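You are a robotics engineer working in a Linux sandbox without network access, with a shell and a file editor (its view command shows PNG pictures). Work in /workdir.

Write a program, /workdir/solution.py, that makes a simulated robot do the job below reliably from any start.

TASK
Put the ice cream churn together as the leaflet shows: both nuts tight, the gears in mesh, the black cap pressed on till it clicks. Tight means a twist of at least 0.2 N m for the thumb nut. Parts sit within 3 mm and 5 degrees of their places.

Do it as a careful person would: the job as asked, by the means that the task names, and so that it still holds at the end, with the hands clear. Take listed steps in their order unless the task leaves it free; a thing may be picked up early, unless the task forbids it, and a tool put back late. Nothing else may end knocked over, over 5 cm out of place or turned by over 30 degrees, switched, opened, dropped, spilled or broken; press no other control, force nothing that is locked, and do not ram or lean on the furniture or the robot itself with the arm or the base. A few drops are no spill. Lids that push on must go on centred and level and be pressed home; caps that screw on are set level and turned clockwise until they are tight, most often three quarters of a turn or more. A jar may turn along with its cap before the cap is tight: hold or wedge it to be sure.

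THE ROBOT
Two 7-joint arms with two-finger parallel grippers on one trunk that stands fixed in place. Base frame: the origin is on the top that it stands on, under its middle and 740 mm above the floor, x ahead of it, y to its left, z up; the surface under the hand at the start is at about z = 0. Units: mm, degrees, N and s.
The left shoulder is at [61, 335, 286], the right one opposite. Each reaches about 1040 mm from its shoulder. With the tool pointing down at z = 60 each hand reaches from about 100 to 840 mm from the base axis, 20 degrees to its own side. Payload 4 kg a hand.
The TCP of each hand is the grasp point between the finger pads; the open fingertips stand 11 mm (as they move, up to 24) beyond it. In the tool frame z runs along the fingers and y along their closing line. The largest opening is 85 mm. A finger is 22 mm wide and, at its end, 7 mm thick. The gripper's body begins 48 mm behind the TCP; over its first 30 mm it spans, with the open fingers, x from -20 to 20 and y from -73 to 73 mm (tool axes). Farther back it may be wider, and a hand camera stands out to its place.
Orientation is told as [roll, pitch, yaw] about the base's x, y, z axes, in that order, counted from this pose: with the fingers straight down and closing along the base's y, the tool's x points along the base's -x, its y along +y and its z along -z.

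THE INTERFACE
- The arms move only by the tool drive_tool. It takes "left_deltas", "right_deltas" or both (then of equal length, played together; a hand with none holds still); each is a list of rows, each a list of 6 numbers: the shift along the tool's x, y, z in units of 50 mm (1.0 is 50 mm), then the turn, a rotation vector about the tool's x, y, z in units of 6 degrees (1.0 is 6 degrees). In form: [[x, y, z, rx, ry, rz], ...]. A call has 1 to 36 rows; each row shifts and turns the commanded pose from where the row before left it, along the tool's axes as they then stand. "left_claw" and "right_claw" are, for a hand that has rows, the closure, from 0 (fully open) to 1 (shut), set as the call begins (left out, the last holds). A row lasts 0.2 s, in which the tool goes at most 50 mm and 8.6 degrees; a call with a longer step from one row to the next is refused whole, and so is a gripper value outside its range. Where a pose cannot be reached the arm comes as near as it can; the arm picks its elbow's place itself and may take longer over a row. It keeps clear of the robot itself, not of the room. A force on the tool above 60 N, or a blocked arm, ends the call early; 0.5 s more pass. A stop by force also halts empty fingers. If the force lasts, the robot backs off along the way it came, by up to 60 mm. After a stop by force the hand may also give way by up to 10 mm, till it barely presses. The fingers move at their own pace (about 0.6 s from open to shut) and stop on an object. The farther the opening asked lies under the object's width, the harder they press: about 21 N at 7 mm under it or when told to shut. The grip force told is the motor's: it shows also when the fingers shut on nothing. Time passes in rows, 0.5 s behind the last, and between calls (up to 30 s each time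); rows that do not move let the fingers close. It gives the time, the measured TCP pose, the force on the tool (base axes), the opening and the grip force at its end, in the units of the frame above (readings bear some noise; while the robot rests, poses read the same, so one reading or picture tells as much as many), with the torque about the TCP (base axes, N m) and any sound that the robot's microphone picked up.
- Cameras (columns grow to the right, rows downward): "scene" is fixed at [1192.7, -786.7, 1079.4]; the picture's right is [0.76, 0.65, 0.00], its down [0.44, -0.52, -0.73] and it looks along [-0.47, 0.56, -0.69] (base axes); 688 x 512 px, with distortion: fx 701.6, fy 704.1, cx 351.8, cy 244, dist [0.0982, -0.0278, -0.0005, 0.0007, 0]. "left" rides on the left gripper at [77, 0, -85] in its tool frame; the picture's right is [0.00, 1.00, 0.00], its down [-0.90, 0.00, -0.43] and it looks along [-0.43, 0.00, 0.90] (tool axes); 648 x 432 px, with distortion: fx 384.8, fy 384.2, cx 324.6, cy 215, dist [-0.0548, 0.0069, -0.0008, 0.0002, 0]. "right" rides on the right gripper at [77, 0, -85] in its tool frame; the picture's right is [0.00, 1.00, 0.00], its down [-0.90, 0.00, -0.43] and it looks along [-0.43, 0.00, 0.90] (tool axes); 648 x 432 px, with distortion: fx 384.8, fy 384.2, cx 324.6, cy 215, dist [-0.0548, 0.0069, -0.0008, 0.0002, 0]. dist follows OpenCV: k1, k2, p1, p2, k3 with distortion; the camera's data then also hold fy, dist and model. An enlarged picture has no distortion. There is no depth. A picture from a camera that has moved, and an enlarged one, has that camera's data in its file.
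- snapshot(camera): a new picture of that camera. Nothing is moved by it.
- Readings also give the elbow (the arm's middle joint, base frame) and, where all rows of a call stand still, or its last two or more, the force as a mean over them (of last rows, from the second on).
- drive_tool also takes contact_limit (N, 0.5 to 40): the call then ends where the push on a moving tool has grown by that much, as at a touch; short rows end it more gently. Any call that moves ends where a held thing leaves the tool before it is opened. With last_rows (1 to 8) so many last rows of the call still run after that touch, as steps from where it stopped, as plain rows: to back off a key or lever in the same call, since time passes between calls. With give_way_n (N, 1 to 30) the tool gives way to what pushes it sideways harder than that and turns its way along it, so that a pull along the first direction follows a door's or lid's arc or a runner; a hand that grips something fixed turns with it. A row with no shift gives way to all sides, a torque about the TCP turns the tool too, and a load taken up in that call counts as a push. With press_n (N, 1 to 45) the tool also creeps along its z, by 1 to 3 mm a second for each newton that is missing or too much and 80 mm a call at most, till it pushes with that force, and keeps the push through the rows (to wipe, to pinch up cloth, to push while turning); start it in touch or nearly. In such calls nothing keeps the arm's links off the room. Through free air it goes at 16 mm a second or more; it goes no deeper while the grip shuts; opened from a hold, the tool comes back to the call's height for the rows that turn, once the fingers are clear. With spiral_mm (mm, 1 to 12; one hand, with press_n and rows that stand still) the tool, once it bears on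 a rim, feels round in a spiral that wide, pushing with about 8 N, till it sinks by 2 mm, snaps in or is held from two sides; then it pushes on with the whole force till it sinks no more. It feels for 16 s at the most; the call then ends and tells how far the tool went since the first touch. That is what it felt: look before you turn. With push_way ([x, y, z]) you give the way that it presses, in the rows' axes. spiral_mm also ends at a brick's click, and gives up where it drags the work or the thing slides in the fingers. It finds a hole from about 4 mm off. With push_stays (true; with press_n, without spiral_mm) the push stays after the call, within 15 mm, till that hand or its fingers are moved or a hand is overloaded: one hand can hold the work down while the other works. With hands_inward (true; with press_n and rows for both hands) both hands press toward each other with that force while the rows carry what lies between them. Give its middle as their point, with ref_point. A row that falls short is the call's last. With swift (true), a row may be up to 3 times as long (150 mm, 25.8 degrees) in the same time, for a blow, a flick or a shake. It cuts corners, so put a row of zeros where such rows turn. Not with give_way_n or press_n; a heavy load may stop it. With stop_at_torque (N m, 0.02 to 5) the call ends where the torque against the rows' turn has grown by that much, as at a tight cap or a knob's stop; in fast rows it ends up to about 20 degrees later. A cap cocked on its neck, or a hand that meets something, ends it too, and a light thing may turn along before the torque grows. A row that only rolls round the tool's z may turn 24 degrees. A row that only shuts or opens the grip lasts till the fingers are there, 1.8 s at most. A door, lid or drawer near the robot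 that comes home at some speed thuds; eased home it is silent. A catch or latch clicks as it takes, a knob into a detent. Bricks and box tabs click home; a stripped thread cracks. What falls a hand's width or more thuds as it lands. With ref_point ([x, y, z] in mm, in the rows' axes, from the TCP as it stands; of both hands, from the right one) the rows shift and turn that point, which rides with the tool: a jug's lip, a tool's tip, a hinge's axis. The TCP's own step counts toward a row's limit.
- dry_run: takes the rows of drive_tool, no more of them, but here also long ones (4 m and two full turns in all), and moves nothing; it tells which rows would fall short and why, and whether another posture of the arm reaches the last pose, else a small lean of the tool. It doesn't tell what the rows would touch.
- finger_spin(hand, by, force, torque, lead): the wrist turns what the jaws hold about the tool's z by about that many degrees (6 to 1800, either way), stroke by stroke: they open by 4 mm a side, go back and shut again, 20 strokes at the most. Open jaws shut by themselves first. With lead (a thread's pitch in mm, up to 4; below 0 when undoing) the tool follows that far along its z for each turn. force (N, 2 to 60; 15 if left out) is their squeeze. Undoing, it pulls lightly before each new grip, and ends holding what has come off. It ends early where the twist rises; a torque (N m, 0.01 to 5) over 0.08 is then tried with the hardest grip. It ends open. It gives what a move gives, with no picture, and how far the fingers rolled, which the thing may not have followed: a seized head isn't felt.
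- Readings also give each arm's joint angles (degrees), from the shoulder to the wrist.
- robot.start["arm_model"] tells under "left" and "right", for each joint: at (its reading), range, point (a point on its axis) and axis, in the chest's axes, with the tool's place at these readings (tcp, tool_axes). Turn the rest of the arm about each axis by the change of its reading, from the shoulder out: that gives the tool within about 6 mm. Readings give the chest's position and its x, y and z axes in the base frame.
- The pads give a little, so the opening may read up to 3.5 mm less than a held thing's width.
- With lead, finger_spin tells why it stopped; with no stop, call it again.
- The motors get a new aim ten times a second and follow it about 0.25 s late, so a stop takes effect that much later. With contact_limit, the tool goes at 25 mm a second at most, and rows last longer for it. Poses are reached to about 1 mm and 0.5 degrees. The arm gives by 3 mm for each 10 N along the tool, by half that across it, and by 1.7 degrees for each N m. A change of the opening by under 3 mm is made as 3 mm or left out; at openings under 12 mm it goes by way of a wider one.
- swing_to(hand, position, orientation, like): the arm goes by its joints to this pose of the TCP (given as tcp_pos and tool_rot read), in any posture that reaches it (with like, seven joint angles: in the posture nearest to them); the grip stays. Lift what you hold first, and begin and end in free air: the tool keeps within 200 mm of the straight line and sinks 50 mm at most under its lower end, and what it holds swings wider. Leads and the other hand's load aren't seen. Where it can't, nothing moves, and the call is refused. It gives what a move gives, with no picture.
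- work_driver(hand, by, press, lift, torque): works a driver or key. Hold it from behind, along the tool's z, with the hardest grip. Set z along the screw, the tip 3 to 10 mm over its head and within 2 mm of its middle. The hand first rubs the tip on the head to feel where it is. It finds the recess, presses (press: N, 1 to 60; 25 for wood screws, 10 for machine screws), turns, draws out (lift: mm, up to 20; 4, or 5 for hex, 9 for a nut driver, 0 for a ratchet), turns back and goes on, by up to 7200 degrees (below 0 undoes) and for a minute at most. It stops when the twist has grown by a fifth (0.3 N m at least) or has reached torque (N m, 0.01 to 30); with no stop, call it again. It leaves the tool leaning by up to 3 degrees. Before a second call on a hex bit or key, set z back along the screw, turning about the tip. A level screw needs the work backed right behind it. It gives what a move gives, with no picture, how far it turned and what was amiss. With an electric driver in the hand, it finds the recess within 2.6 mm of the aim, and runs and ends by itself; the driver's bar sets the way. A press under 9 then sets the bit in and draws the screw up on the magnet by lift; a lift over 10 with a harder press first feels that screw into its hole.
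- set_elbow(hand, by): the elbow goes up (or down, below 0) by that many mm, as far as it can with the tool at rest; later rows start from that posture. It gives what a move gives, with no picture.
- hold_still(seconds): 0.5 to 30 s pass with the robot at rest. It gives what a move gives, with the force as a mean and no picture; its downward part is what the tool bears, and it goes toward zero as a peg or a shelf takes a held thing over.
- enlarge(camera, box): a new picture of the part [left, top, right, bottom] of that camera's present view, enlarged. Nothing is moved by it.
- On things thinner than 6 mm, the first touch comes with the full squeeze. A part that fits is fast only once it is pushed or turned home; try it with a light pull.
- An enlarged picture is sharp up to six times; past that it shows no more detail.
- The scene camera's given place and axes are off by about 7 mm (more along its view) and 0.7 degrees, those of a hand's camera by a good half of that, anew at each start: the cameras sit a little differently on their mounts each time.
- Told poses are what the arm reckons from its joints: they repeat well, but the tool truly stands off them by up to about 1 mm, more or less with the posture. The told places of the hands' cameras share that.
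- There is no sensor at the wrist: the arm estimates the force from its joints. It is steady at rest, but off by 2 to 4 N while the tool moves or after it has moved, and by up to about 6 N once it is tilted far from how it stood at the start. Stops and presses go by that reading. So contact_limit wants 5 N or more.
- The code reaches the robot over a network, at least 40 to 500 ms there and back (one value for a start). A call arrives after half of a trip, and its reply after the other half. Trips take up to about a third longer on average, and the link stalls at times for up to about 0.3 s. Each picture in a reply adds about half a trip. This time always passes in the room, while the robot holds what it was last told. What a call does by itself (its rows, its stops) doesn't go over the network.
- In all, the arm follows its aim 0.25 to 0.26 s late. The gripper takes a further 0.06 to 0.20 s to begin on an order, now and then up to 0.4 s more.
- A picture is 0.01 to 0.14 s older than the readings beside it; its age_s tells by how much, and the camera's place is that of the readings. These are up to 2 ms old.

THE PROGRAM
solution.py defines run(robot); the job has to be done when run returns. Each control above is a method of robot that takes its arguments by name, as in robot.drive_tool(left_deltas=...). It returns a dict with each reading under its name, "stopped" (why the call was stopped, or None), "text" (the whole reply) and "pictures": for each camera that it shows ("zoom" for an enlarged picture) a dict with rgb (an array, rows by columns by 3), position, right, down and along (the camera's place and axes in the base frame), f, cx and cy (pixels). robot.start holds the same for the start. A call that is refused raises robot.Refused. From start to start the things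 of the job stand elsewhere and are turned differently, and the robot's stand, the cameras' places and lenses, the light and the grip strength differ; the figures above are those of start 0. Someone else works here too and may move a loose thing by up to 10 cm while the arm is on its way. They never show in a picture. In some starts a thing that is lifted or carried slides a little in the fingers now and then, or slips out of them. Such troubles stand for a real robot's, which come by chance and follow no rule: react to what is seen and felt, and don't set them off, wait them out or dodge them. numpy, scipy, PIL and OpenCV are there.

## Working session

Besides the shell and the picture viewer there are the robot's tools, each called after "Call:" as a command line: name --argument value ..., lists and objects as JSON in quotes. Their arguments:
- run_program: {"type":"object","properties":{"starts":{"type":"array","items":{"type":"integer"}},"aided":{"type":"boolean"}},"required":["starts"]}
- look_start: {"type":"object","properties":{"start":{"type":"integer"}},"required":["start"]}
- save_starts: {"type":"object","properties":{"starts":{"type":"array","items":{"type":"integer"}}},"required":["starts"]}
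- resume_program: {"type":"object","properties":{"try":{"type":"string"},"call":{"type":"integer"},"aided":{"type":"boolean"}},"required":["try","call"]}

Start 0 reads:
time_s: 0.0
left_tcp_pos: [446.3, 110.5, 288.5]
left_tool_rot: [0.0, 0.0, 0.0]
left_wrist_force: [0.0, 0.0, 0.0]
left_wrist_torque: [0.0, 0.0, 0.0]
left_width: 85.2
left_grasp_force: 0.0
left_joint angles: [7.4, 22.9, -32.6, 85.0, 12.5, 75.6, 139.0]
left_elbow: [220.0, 315.9, 675.0]
right_tcp_pos: [498.7, -335.6, 288.6]
right_tool_rot: [0.0, 0.0, -0.1]
right_wrist_force: [0.0, 0.0, 0.0]
right_wrist_torque: [0.0, 0.0, 0.0]
right_width: 85.2
right_grasp_force: 0.1
right_joint angles: [26.5, 21.1, 39.3, 88.0, -13.6, 75.8, -165.7]
right_elbow: [202.0, -267.0, 677.0]
chest position: [-0.2, -0.0, 285.7]
chest axes: [[1.0, 0.0, 0.0], [0.0, 1.0, 0.0], [0.0, 0.0, 1.0]]
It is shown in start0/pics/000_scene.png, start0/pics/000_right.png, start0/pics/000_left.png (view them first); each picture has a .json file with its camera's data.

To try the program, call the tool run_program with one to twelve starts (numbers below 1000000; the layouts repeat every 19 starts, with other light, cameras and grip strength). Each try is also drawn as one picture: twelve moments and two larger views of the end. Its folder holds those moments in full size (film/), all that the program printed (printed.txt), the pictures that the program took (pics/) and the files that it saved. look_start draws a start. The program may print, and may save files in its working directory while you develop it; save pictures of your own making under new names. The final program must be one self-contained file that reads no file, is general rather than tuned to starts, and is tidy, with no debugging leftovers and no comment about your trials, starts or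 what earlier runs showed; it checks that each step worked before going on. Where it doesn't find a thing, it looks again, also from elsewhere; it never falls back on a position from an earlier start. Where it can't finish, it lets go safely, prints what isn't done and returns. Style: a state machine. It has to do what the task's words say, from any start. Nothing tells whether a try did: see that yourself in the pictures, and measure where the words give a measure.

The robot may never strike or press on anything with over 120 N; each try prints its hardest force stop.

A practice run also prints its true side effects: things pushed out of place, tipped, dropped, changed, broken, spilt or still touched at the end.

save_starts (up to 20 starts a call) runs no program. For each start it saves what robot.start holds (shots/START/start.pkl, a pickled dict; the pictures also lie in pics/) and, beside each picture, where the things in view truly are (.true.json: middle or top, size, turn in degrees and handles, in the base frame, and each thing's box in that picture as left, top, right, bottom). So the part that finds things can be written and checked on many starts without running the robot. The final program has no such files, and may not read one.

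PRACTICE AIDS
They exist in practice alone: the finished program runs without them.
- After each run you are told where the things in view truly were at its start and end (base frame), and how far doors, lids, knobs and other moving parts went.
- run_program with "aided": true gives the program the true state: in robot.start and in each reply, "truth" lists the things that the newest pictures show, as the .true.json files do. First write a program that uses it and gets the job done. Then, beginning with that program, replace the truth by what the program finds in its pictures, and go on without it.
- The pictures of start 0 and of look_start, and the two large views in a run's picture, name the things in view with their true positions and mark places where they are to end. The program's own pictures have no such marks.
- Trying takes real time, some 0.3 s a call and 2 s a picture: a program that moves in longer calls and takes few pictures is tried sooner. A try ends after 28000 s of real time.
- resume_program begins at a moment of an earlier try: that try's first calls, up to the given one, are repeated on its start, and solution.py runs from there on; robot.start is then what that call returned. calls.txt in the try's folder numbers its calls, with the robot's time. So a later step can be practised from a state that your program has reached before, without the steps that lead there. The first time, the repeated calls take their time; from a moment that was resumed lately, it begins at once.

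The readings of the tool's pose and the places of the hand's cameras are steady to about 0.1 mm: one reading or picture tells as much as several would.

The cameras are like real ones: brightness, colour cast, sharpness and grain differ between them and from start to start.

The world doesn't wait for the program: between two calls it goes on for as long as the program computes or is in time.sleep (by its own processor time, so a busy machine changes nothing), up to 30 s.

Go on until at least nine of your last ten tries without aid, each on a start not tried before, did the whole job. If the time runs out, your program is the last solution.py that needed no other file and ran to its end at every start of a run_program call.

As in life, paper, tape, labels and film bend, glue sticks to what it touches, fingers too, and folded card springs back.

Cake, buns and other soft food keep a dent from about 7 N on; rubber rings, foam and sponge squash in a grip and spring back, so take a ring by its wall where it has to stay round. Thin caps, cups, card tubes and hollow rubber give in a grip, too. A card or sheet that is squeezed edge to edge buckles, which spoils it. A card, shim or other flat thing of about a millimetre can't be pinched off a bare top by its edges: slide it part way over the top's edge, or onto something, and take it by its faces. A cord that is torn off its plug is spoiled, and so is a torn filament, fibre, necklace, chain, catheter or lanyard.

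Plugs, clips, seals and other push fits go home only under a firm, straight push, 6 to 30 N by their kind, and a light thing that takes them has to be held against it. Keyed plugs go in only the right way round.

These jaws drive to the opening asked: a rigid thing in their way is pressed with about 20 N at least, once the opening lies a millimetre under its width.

```bash
cd /workdir; ls -laR . | head -50; cat start0/pics/*.json; nproc; free -g; python3 -V; pip list 2>/dev/null
```

```text
.:
total 16
drwxr-xr-x  4 agent agent 4096 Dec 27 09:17 .
drwxr-xr-x 22 root  root  4096 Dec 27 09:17 ..
drwxr-xr-x  2 agent agent 4096 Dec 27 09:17 pics
drwxr-xr-x  3 agent agent 4096 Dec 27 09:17 start0

./pics:
total 8
drwxr-xr-x 2 agent agent 4096 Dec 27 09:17 .
drwxr-xr-x 4 agent agent 4096 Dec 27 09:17 ..

./start0:
total 12
drwxr-xr-x 3 agent agent 4096 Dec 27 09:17 .
drwxr-xr-x 4 agent agent 4096 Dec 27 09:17 ..
drwxr-xr-x 2 agent agent 4096 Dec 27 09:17 pics

./start0/pics:
total 1280
drwxr-xr-x 2 agent agent   4096 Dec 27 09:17 .
drwxr-xr-x 3 agent agent   4096 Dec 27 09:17 ..
-rw-r--r-- 1 agent agent    273 Jan  1  1970 000_left.json
-rw-r--r-- 1 agent agent 380238 Jan  1  1970 000_left.png
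-rw-r--r-- 1 agent agent    268 Jan  1  1970 000_right.json
-rw-r--r-- 1 agent agent 415224 Jan  1  1970 000_right.png
-rw-r--r-- 1 agent agent    273 Jan  1  1970 000_scene.json
-rw-r--r-- 1 agent agent 489325 Jan  1  1970 000_scene.png
{"position": [369.5, 111.3, 373.7], "right": [-0.0005, 1.0, -0.0018], "down": [0.9025, 0.0013, 0.4308], "along": [0.4308, -0.0014, -0.9025], "f": 384.8, "cx": 324.6, "cy": 215.0, "fy": 384.2, "dist": [-0.0548, 0.0069, -0.0008, 0.0002, 0], "model": "radial", "age_s": 0.027}{"position": [421.2, -336.3, 373.0], "right": [0.001, 1.0, -0.001], "down": [0.9029, -0.0005, 0.43], "along": [0.43, -0.0013, -0.9029], "f": 384.8, "cx": 324.6, "cy": 215.0, "fy": 384.2, "dist": [-0.0548, 0.0069, -0.0008, 0.0002, 0], "model": "radial", "age_s": 0.025}{"position": [1192.7, -786.7, 1079.4], "right": [0.7639, 0.6454, 0.0], "down": [0.4427, -0.524, -0.7276], "along": [-0.4696, 0.5558, -0.686], "f": 701.6, "cx": 351.8, "cy": 244.0, "fy": 704.1, "dist": [0.0982, -0.0278, -0.0005, 0.0007, 0], "model": "radial", "age_s": 0.08}2
               total        used        free      shared  buff/cache   available
Mem:               3           0           3           0           0           3
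Swap:              0           0           0
Python 3.13.15
```

View /workdir/start0/pics/000_scene.png

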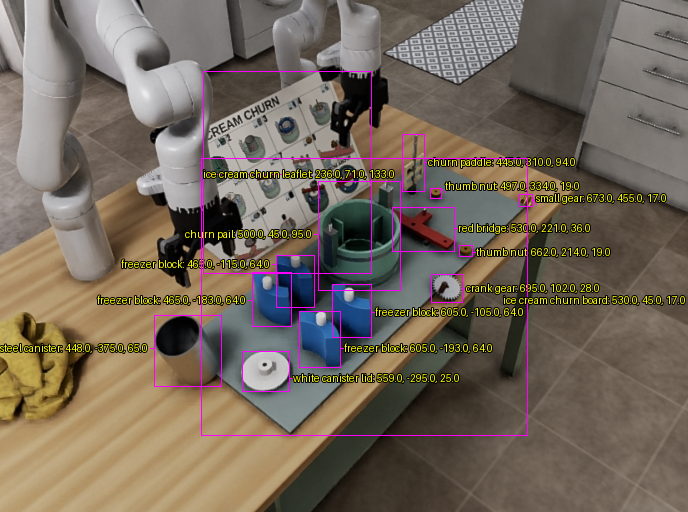

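View /workdir/start0/pics/000_right.png

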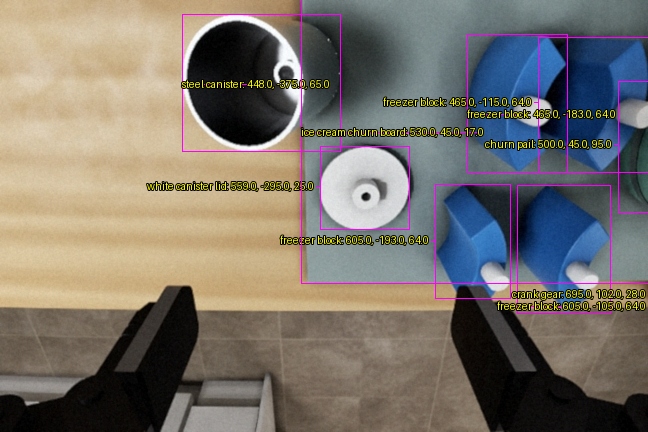

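View /workdir/start0/pics/000_left.png

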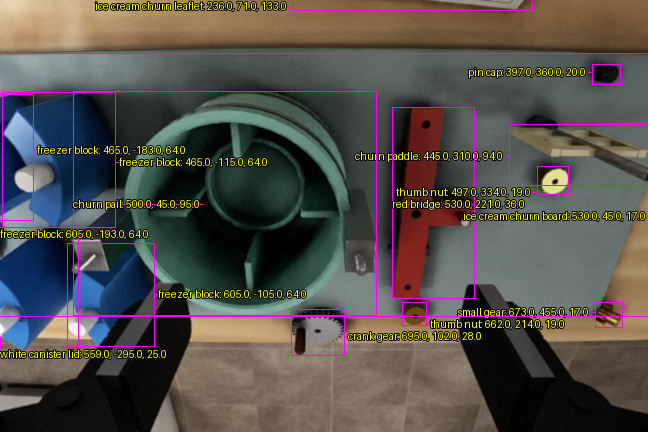

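Call:
save_starts --starts '[0,1,2,3,4,5,6,7,8,9,10,11,12,13,14,15,16,17,18]'

```text
shots/0: start.pkl, pics/000_scene.true.json, pics/000_right.true.json, pics/000_left.true.json
shots/1: start.pkl, pics/000_scene.true.json, pics/000_right.true.json, pics/000_left.true.json
shots/2: start.pkl, pics/000_scene.true.json, pics/000_right.true.json, pics/000_left.true.json
shots/3: start.pkl, pics/000_scene.true.json, pics/000_right.true.json, pics/000_left.true.json
shots/4: start.pkl, pics/000_scene.true.json, pics/000_right.true.json, pics/000_left.true.json
shots/5: start.pkl, pics/000_scene.true.json, pics/000_right.true.json, pics/000_left.true.json
shots/6: start.pkl, pics/000_scene.true.json, pics/000_right.true.json, pics/000_left.true.json
shots/7: start.pkl, pics/000_scene.true.json, pics/000_right.true.json, pics/000_left.true.json
shots/8: start.pkl, pics/000_scene.true.json, pics/000_right.true.json, pics/000_left.true.json
shots/9: start.pkl, pics/000_scene.true.json, pics/000_right.true.json, pics/000_left.true.json
shots/10: start.pkl, pics/000_scene.true.json, pics/000_right.true.json, pics/000_left.true.json
shots/11: start.pkl, pics/000_scene.true.json, pics/000_right.true.json, pics/000_left.true.json
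shots/12: start.pkl, pics/000_scene.true.json, pics/000_right.true.json, pics/000_left.true.json
shots/13: start.pkl, pics/000_scene.true.json, pics/000_right.true.json, pics/000_left.true.json
shots/14: start.pkl, pics/000_scene.true.json, pics/000_right.true.json, pics/000_left.true.json
shots/15: start.pkl, pics/000_scene.true.json, pics/000_right.true.json, pics/000_left.true.json
shots/16: start.pkl, pics/000_scene.true.json, pics/000_right.true.json, pics/000_left.true.json
shots/17: start.pkl, pics/000_scene.true.json, pics/000_right.true.json, pics/000_left.true.json
shots/18: start.pkl, pics/000_scene.true.json, pics/000_right.true.json, pics/000_left.true.json
```

```bash
cd /workdir; python3 -c "
import numpy, scipy, PIL, cv2; print(numpy.__version__, scipy.__version__, PIL.__version__, cv2.__version__)"; python3 -c "import matplotlib; print(matplotlib.__version__)"; python3 -c "import mujoco"; which gcc g++ cc; ls -R shots | head -30
```

```text
2.3.5 1.16.1 12.3.0 4.12.0
shots:
0
1
10
11
12
13
14
15
16
17
18
2
3
4
5
6
7
8
9

shots/0:
pics
start.pkl

shots/0/pics:
000_left.json
000_left.png
000_left.true.json
000_right.jsonTraceback (most recent call last):
  File "<string>", line 1, in <module>
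    import matplotlib; print(matplotlib.__version__)
    ^^^^^^^^^^^^^^^^^
ModuleNotFoundError: No module named 'matplotlib'
which: no gcc in (/usr/local/sbin:/usr/local/bin:/usr/sbin:/usr/bin:/sbin:/bin)
which: no g++ in (/usr/local/sbin:/usr/local/bin:/usr/sbin:/usr/bin:/sbin:/bin)
which: no cc in (/usr/local/sbin:/usr/local/bin:/usr/sbin:/usr/bin:/sbin:/bin)
```

```bash
cd /workdir; python3 -c "
import pickle,json
d=pickle.load(open('shots/0/start.pkl','rb'))
for k,v in d.items():
    if k=='pictures':
        for c,p in v.items(): print(c,{a:(b if a!='rgb' else b.shape) for a,b in p.items()})
    else: print(k,':',v)
"; cat shots/0/pics/000_scene.true.json; echo; cat shots/0/pics/000_left.true.json
```

```text
stopped : None
text : time_s: 0.0
left_tcp_pos: [446.3, 110.5, 288.5]
left_tool_rot: [0.0, 0.0, 0.0]
left_wrist_force: [0.0, 0.0, 0.0]
left_wrist_torque: [0.0, 0.0, 0.0]
left_width: 85.2
left_grasp_force: 0.0
left_joint angles: [7.4, 22.9, -32.6, 85.0, 12.5, 75.6, 139.0]
left_elbow: [220.0, 315.9, 675.0]
right_tcp_pos: [498.7, -335.6, 288.6]
right_tool_rot: [0.0, 0.0, -0.1]
right_wrist_force: [0.0, 0.0, 0.0]
right_wrist_torque: [0.0, 0.0, 0.0]
right_width: 85.2
right_grasp_force: 0.1
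right_joint angles: [26.5, 21.1, 39.3, 88.0, -13.6, 75.8, -165.7]
right_elbow: [202.0, -267.0, 677.0]
chest position: [-0.2, -0.0, 285.7]
chest axes: [[1.0, 0.0, 0.0], [0.0, 1.0, 0.0], [0.0, 0.0, 1.0]]
time_s : 0.0
left_tcp_pos : [446.3, 110.5, 288.5]
left_tool_rot : [0.0, 0.0, 0.0]
left_wrist_force : [0.0, 0.0, 0.0]
left_wrist_torque : [0.0, 0.0, 0.0]
left_width : 85.2
left_grasp_force : 0.0
left_joint angles : [7.4, 22.9, -32.6, 85.0, 12.5, 75.6, 139.0]
left_elbow : [220.0, 315.9, 675.0]
right_tcp_pos : [498.7, -335.6, 288.6]
right_tool_rot : [0.0, 0.0, -0.1]
right_wrist_force : [0.0, 0.0, 0.0]
right_wrist_torque : [0.0, 0.0, 0.0]
right_width : 85.2
right_grasp_force : 0.1
right_joint angles : [26.5, 21.1, 39.3, 88.0, -13.6, 75.8, -165.7]
right_elbow : [202.0, -267.0, 677.0]
chest position : [-0.2, -0.0, 285.7]
chest axes : [[1.0, 0.0, 0.0], [0.0, 1.0, 0.0], [0.0, 0.0, 1.0]]
scene {'position': array([1192.7, -786.7, 1079.4]), 'right': array([0.7639, 0.6454, 0.    ]), 'down': array([ 0.4427, -0.524 , -0.7276]), 'along': array([-0.4696,  0.5558, -0.686 ]), 'f': 701.6, 'cx': 351.8, 'cy': 244.0, 'fy': 704.1, 'dist': array([ 0.0982, -0.0278, -0.0005,  0.0007,  0.    ]), 'model': 'radial', 'age_s': 0.08, 'rgb': (512, 688, 3)}
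right {'position': array([ 421.2, -336.3,  373. ]), 'right': array([ 0.001,  1.   , -0.001]), 'down': array([ 9.029e-01, -5.000e-04,  4.300e-01]), 'along': array([ 0.43  , -0.0013, -0.9029]), 'f': 384.8, 'cx': 324.6, 'cy': 215.0, 'fy': 384.2, 'dist': array([-0.0548,  0.0069, -0.0008,  0.0002,  0.    ]), 'model': 'radial', 'age_s': 0.025, 'rgb': (432, 648, 3)}
left {'position': array([369.5, 111.3, 373.7]), 'right': array([-5.0e-04,  1.0e+00, -1.8e-03]), 'down': array([0.9025, 0.0013, 0.4308]), 'along': array([ 0.4308, -0.0014, -0.9025]), 'f': 384.8, 'cx': 324.6, 'cy': 215.0, 'fy': 384.2, 'dist': array([-0.0548,  0.0069, -0.0008,  0.0002,  0.    ]), 'model': 'radial', 'age_s': 0.027, 'rgb': (432, 648, 3)}
arm_model : {'left': {'at': [7.36, 22.95, -32.57, 85.03, 12.52, 75.63, 138.98], 'range': [[-175.0, 175.0], [-126.0, 126.0], [-175.0, 175.0], [2.0, 145.0], [-175.0, 175.0], [-117.0, 117.0], [-175.0, 175.0]], 'point': [[60.0, 330.0, -128.3], [60.7, 335.3, 0.0], [142.8, 331.1, 193.8], [220.4, 315.7, 388.8], [369.0, 178.4, 338.6], [446.4, 110.9, 312.4], [446.4, 110.8, 144.9]], 'axis': [[0.0, 0.0, -1.0], [0.1281, 0.9918, 0.0], [0.3867, -0.05, 0.9209], [0.5997, 0.7722, -0.2099], [0.7315, -0.6353, -0.2475], [0.6558, 0.755, 0.0002], [0.0006, -0.0003, -1.0]], 'slides': [False, False, False, False, False, False, False], 'tcp': [446.5, 110.7, 2.9], 'tool_axes': [[-1.0, -0.0008, -0.0006], [-0.0008, 1.0, -0.0003], [0.0006, -0.0003, -1.0]]}, 'right': {'at': [26.47, 21.13, 39.31, 87.97, -13.63, 75.78, -165.75], 'range': [[-175.0, 175.0], [-126.0, 126.0], [-175.0, 175.0], [2.0, 145.0], [-175.0, 175.0], [-117.0, 117.0], [-175.0, 175.0]], 'point': [[60.0, -330.0, -128.3], [62.4, -334.8, 0.0], [133.1, -306.7, 196.3], [202.2, -266.8, 391.1], [399.1, -310.6, 338.4], [498.7, -335.8, 312.4], [498.7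, -335.6, 144.9]], 'axis': [[0.0, 0.0, 1.0], [-0.4457, 0.8952, 0.0], [-0.3226, -0.1607, -0.9328], [0.184, 0.956, -0.2283], [-0.9393, 0.2395, 0.2457], [0.2471, 0.969, 0.0002], [0.0, -0.0002, 1.0]], 'slides': [False, False, False, False, False, False, False], 'tcp': [498.7, -335.6, 2.9], 'tool_axes': [[-1.0, 0.0009, 0.0], [0.0009, 1.0, 0.0002], [0.0, 0.0002, -1.0]]}}
{"time_s": 0.0, "things": [{"name": "steel canister", "centre": [448.0, -375.0, 65.0], "size": [84.0, 84.0, 115.0], "yaw": -102.0, "tilt": 14, "foot_top_z": [-2.0, 133.0], "box": [154, 315, 221, 386]}, {"name": "freezer block", "centre": [605.0, -105.0, 64.0], "size": [37.0, 100.0, 105.0], "yaw": -90.0, "tilt": 0, "foot_top_z": [11.0, 116.0], "box": [332, 284, 371, 337]}, {"name": "freezer block", "centre": [605.0, -193.0, 64.0], "size": [37.0, 100.0, 105.0], "yaw": 90.0, "tilt": 0, "foot_top_z": [11.0, 116.0], "box": [299, 311, 340, 367]}, {"name": "freezer block", "centre": [465.0, -115.0, 64.0], "size": [37.0, 100.0, 105.0], "yaw": 90.0, "tilt": 0, "foot_top_z": [11.0, 116.0], "box": [276, 255, 314, 307]}, {"name": "freezer block", "centre": [465.0, -183.0, 64.0], "size": [37.0, 100.0, 105.0], "yaw": -90.0, "tilt": 0, "foot_top_z": [11.0, 116.0], "box": [252, 272, 291, 326]}, {"name": "churn paddle", "centre": [445.0, 310.0, 94.0], "size": [73.0, 8.0, 165.0], "yaw": 90.0, "tilt": 0, "foot_top_z": [11.0, 176.0], "box": [402, 134, 424, 191]}, {"name": "white canister lid", "centre": [559.0, -295.0, 25.0], "size": [88.0, 88.0, 27.0], "yaw": -84.0, "tilt": 0, "foot_top_z": [11.0, 38.0], "box": [242, 351, 289, 391]}, {"name": "red bridge", "centre": [530.0, 221.0, 36.0], "size": [204.0, 70.0, 30.0], "yaw": 0.0, "tilt": 0, "foot_top_z": [21.0, 51.0], "box": [392, 207, 454, 251]}, {"name": "small gear", "centre":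 [673.0, 455.0, 17.0], "size": [28.0, 28.0, 21.0], "yaw": 172.0, "tilt": 37, "foot_top_z": [-1.0, 35.0], "box": [519, 194, 532, 206]}, {"name": "crank gear", "centre": [695.0, 102.0, 28.0], "size": [64.0, 64.0, 40.0], "yaw": -95.0, "tilt": 15, "foot_top_z": [-1.0, 56.0], "box": [431, 274, 462, 302]}, {"name": "thumb nut", "centre": [662.0, 214.0, 19.0], "size": [26.0, 26.0, 15.0], "yaw": -30.0, "tilt": 0, "foot_top_z": [11.0, 26.0], "box": [459, 245, 472, 256]}, {"name": "thumb nut", "centre": [497.0, 334.0, 19.0], "size": [26.0, 26.0, 15.0], "yaw": -36.0, "tilt": 0, "foot_top_z": [11.0, 26.0], "box": [430, 188, 441, 198]}, {"name": "pin cap", "centre": [397.0, 360.0, 20.0], "size": [15.0, 15.0, 17.0], "yaw": 130.0, "tilt": 0, "foot_top_z": [11.0, 28.0]}, {"name": "churn pail", "centre": [500.0, 45.0, 95.0], "size": [196.0, 170.0, 168.0], "yaw": 90.0, "tilt": 0, "foot_top_z": [11.0, 179.0], "box": [318, 181, 400, 290]}, {"name": "ice cream churn leaflet", "centre": [236.0, 71.0, 133.0], "size": [420.0, 193.0, 265.0], "yaw": 86.0, "tilt": 0, "foot_top_z": [0.0, 265.0], "box": [203, 71, 371, 273]}, {"name": "ice cream churn board", "centre": [530.0, 45.0, 17.0], "size": [800.0, 300.0, 33.0], "yaw": 90.0, "tilt": 0, "foot_top_z": [0.0, 33.0], "box": [201, 158, 527, 435]}]}
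{"time_s": 0.0, "things": [{"name": "steel canister", "centre": [448.0, -375.0, 65.0], "size": [84.0, 84.0, 115.0], "yaw": -102.0, "tilt": 14, "foot_top_z": [-2.0, 133.0]}, {"name": "freezer block", "centre": [605.0, -105.0, 64.0], "size": [37.0, 100.0, 105.0], "yaw": -90.0, "tilt": 0, "foot_top_z": [11.0, 116.0], "box": [67, 243, 154, 346]}, {"name": "freezer block", "centre": [605.0, -193.0, 64.0], "size": [37.0, 100.0, 105.0], "yaw": 90.0, "tilt": 0, "foot_top_z": [11.0, 116.0], "box": [-6, 227, 78, 351]}, {"name": "freezer block", "centre": [465.0, -115.0, 64.0], "size": [37.0, 100.0, 105.0], "yaw": 90.0, "tilt": 0, "foot_top_z": [11.0, 116.0], "box": [2, 92, 115, 227]}, {"name": "freezer block", "centre": [465.0, -183.0, 64.0], "size": [37.0, 100.0, 105.0], "yaw": -90.0, "tilt": 0, "foot_top_z": [11.0, 116.0], "box": [-6, 94, 33, 220]}, {"name": "churn paddle", "centre": [445.0, 310.0, 94.0], "size": [73.0, 8.0, 165.0], "yaw": 90.0, "tilt": 0, "foot_top_z": [11.0, 176.0], "box": [509, 124, 656, 185]}, {"name": "white canister lid", "centre": [559.0, -295.0, 25.0], "size": [88.0, 88.0, 27.0], "yaw": -84.0, "tilt": 0, "foot_top_z": [11.0, 38.0], "box": [-6, 234, -4, 252]}, {"name": "red bridge", "centre": [530.0, 221.0, 36.0], "size": [204.0, 70.0, 30.0], "yaw": 0.0, "tilt": 0, "foot_top_z": [21.0, 51.0], "box": [392, 107, 474, 298]}, {"name": "small gear", "centre": [673.0, 455.0, 17.0], "size": [28.0, 28.0, 21.0], "yaw": 172.0, "tilt": 37, "foot_top_z": [-1.0, 35.0], "box": [595, 302, 622, 327]}, {"name": "crank gear", "centre": [695.0, 102.0, 28.0], "size": [64.0, 64.0, 40.0], "yaw": -95.0, "tilt": 15, "foot_top_z": [-1.0, 56.0], "box": [291, 309, 344, 355]}, {"name": "thumb nut", "centre": [662.0, 214.0, 19.0], "size": [26.0, 26.0, 15.0], "yaw": -30.0, "tilt": 0,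 "foot_top_z": [11.0, 26.0], "box": [402, 302, 426, 325]}, {"name": "thumb nut", "centre": [497.0, 334.0, 19.0], "size": [26.0, 26.0, 15.0], "yaw": -36.0, "tilt": 0, "foot_top_z": [11.0, 26.0], "box": [537, 166, 568, 194]}, {"name": "pin cap", "centre": [397.0, 360.0, 20.0], "size": [15.0, 15.0, 17.0], "yaw": 130.0, "tilt": 0, "foot_top_z": [11.0, 28.0], "box": [592, 64, 620, 84]}, {"name": "churn pail", "centre": [500.0, 45.0, 95.0], "size": [196.0, 170.0, 168.0], "yaw": 90.0, "tilt": 0, "foot_top_z": [11.0, 179.0], "box": [73, 91, 376, 315]}, {"name": "ice cream churn leaflet", "centre": [236.0, 71.0, 133.0], "size": [420.0, 193.0, 265.0], "yaw": 86.0, "tilt": 0, "foot_top_z": [0.0, 265.0], "box": [293, -12, 532, 10]}, {"name": "ice cream churn board", "centre": [530.0, 45.0, 17.0], "size": [800.0, 300.0, 33.0], "yaw": 90.0, "tilt": 0, "foot_top_z": [0.0, 33.0], "box": [-5, 53, 654, 316]}]}
```

```bash
cd /workdir; python3 -c "
import cv2,numpy as np
ims=[cv2.imread(f'shots/{i}/pics/000_scene.png') for i in range(19)]
print([i.shape for i in ims])
for k in range(0,19,6):
    s=[cv2.resize(i,(688,512)) for i in ims[k:k+6]]
    while len(s)<6: s.append(s[0]*0)
    cv2.imwrite(f'/tmp/m{k}.png',np.vstack([np.hstack(s[:3]),np.hstack(s[3:])]))
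"
```

```text
[(512, 688, 3), (512, 688, 3), (512, 688, 3), (512, 688, 3), (512, 688, 3), (512, 688, 3), (512, 688, 3), (512, 688, 3), (512, 688, 3), (512, 688, 3), (512, 688, 3), (512, 688, 3), (512, 688, 3), (512, 688, 3), (512, 688, 3), (512, 688, 3), (512, 688, 3), (512, 688, 3), (512, 688, 3)]
```

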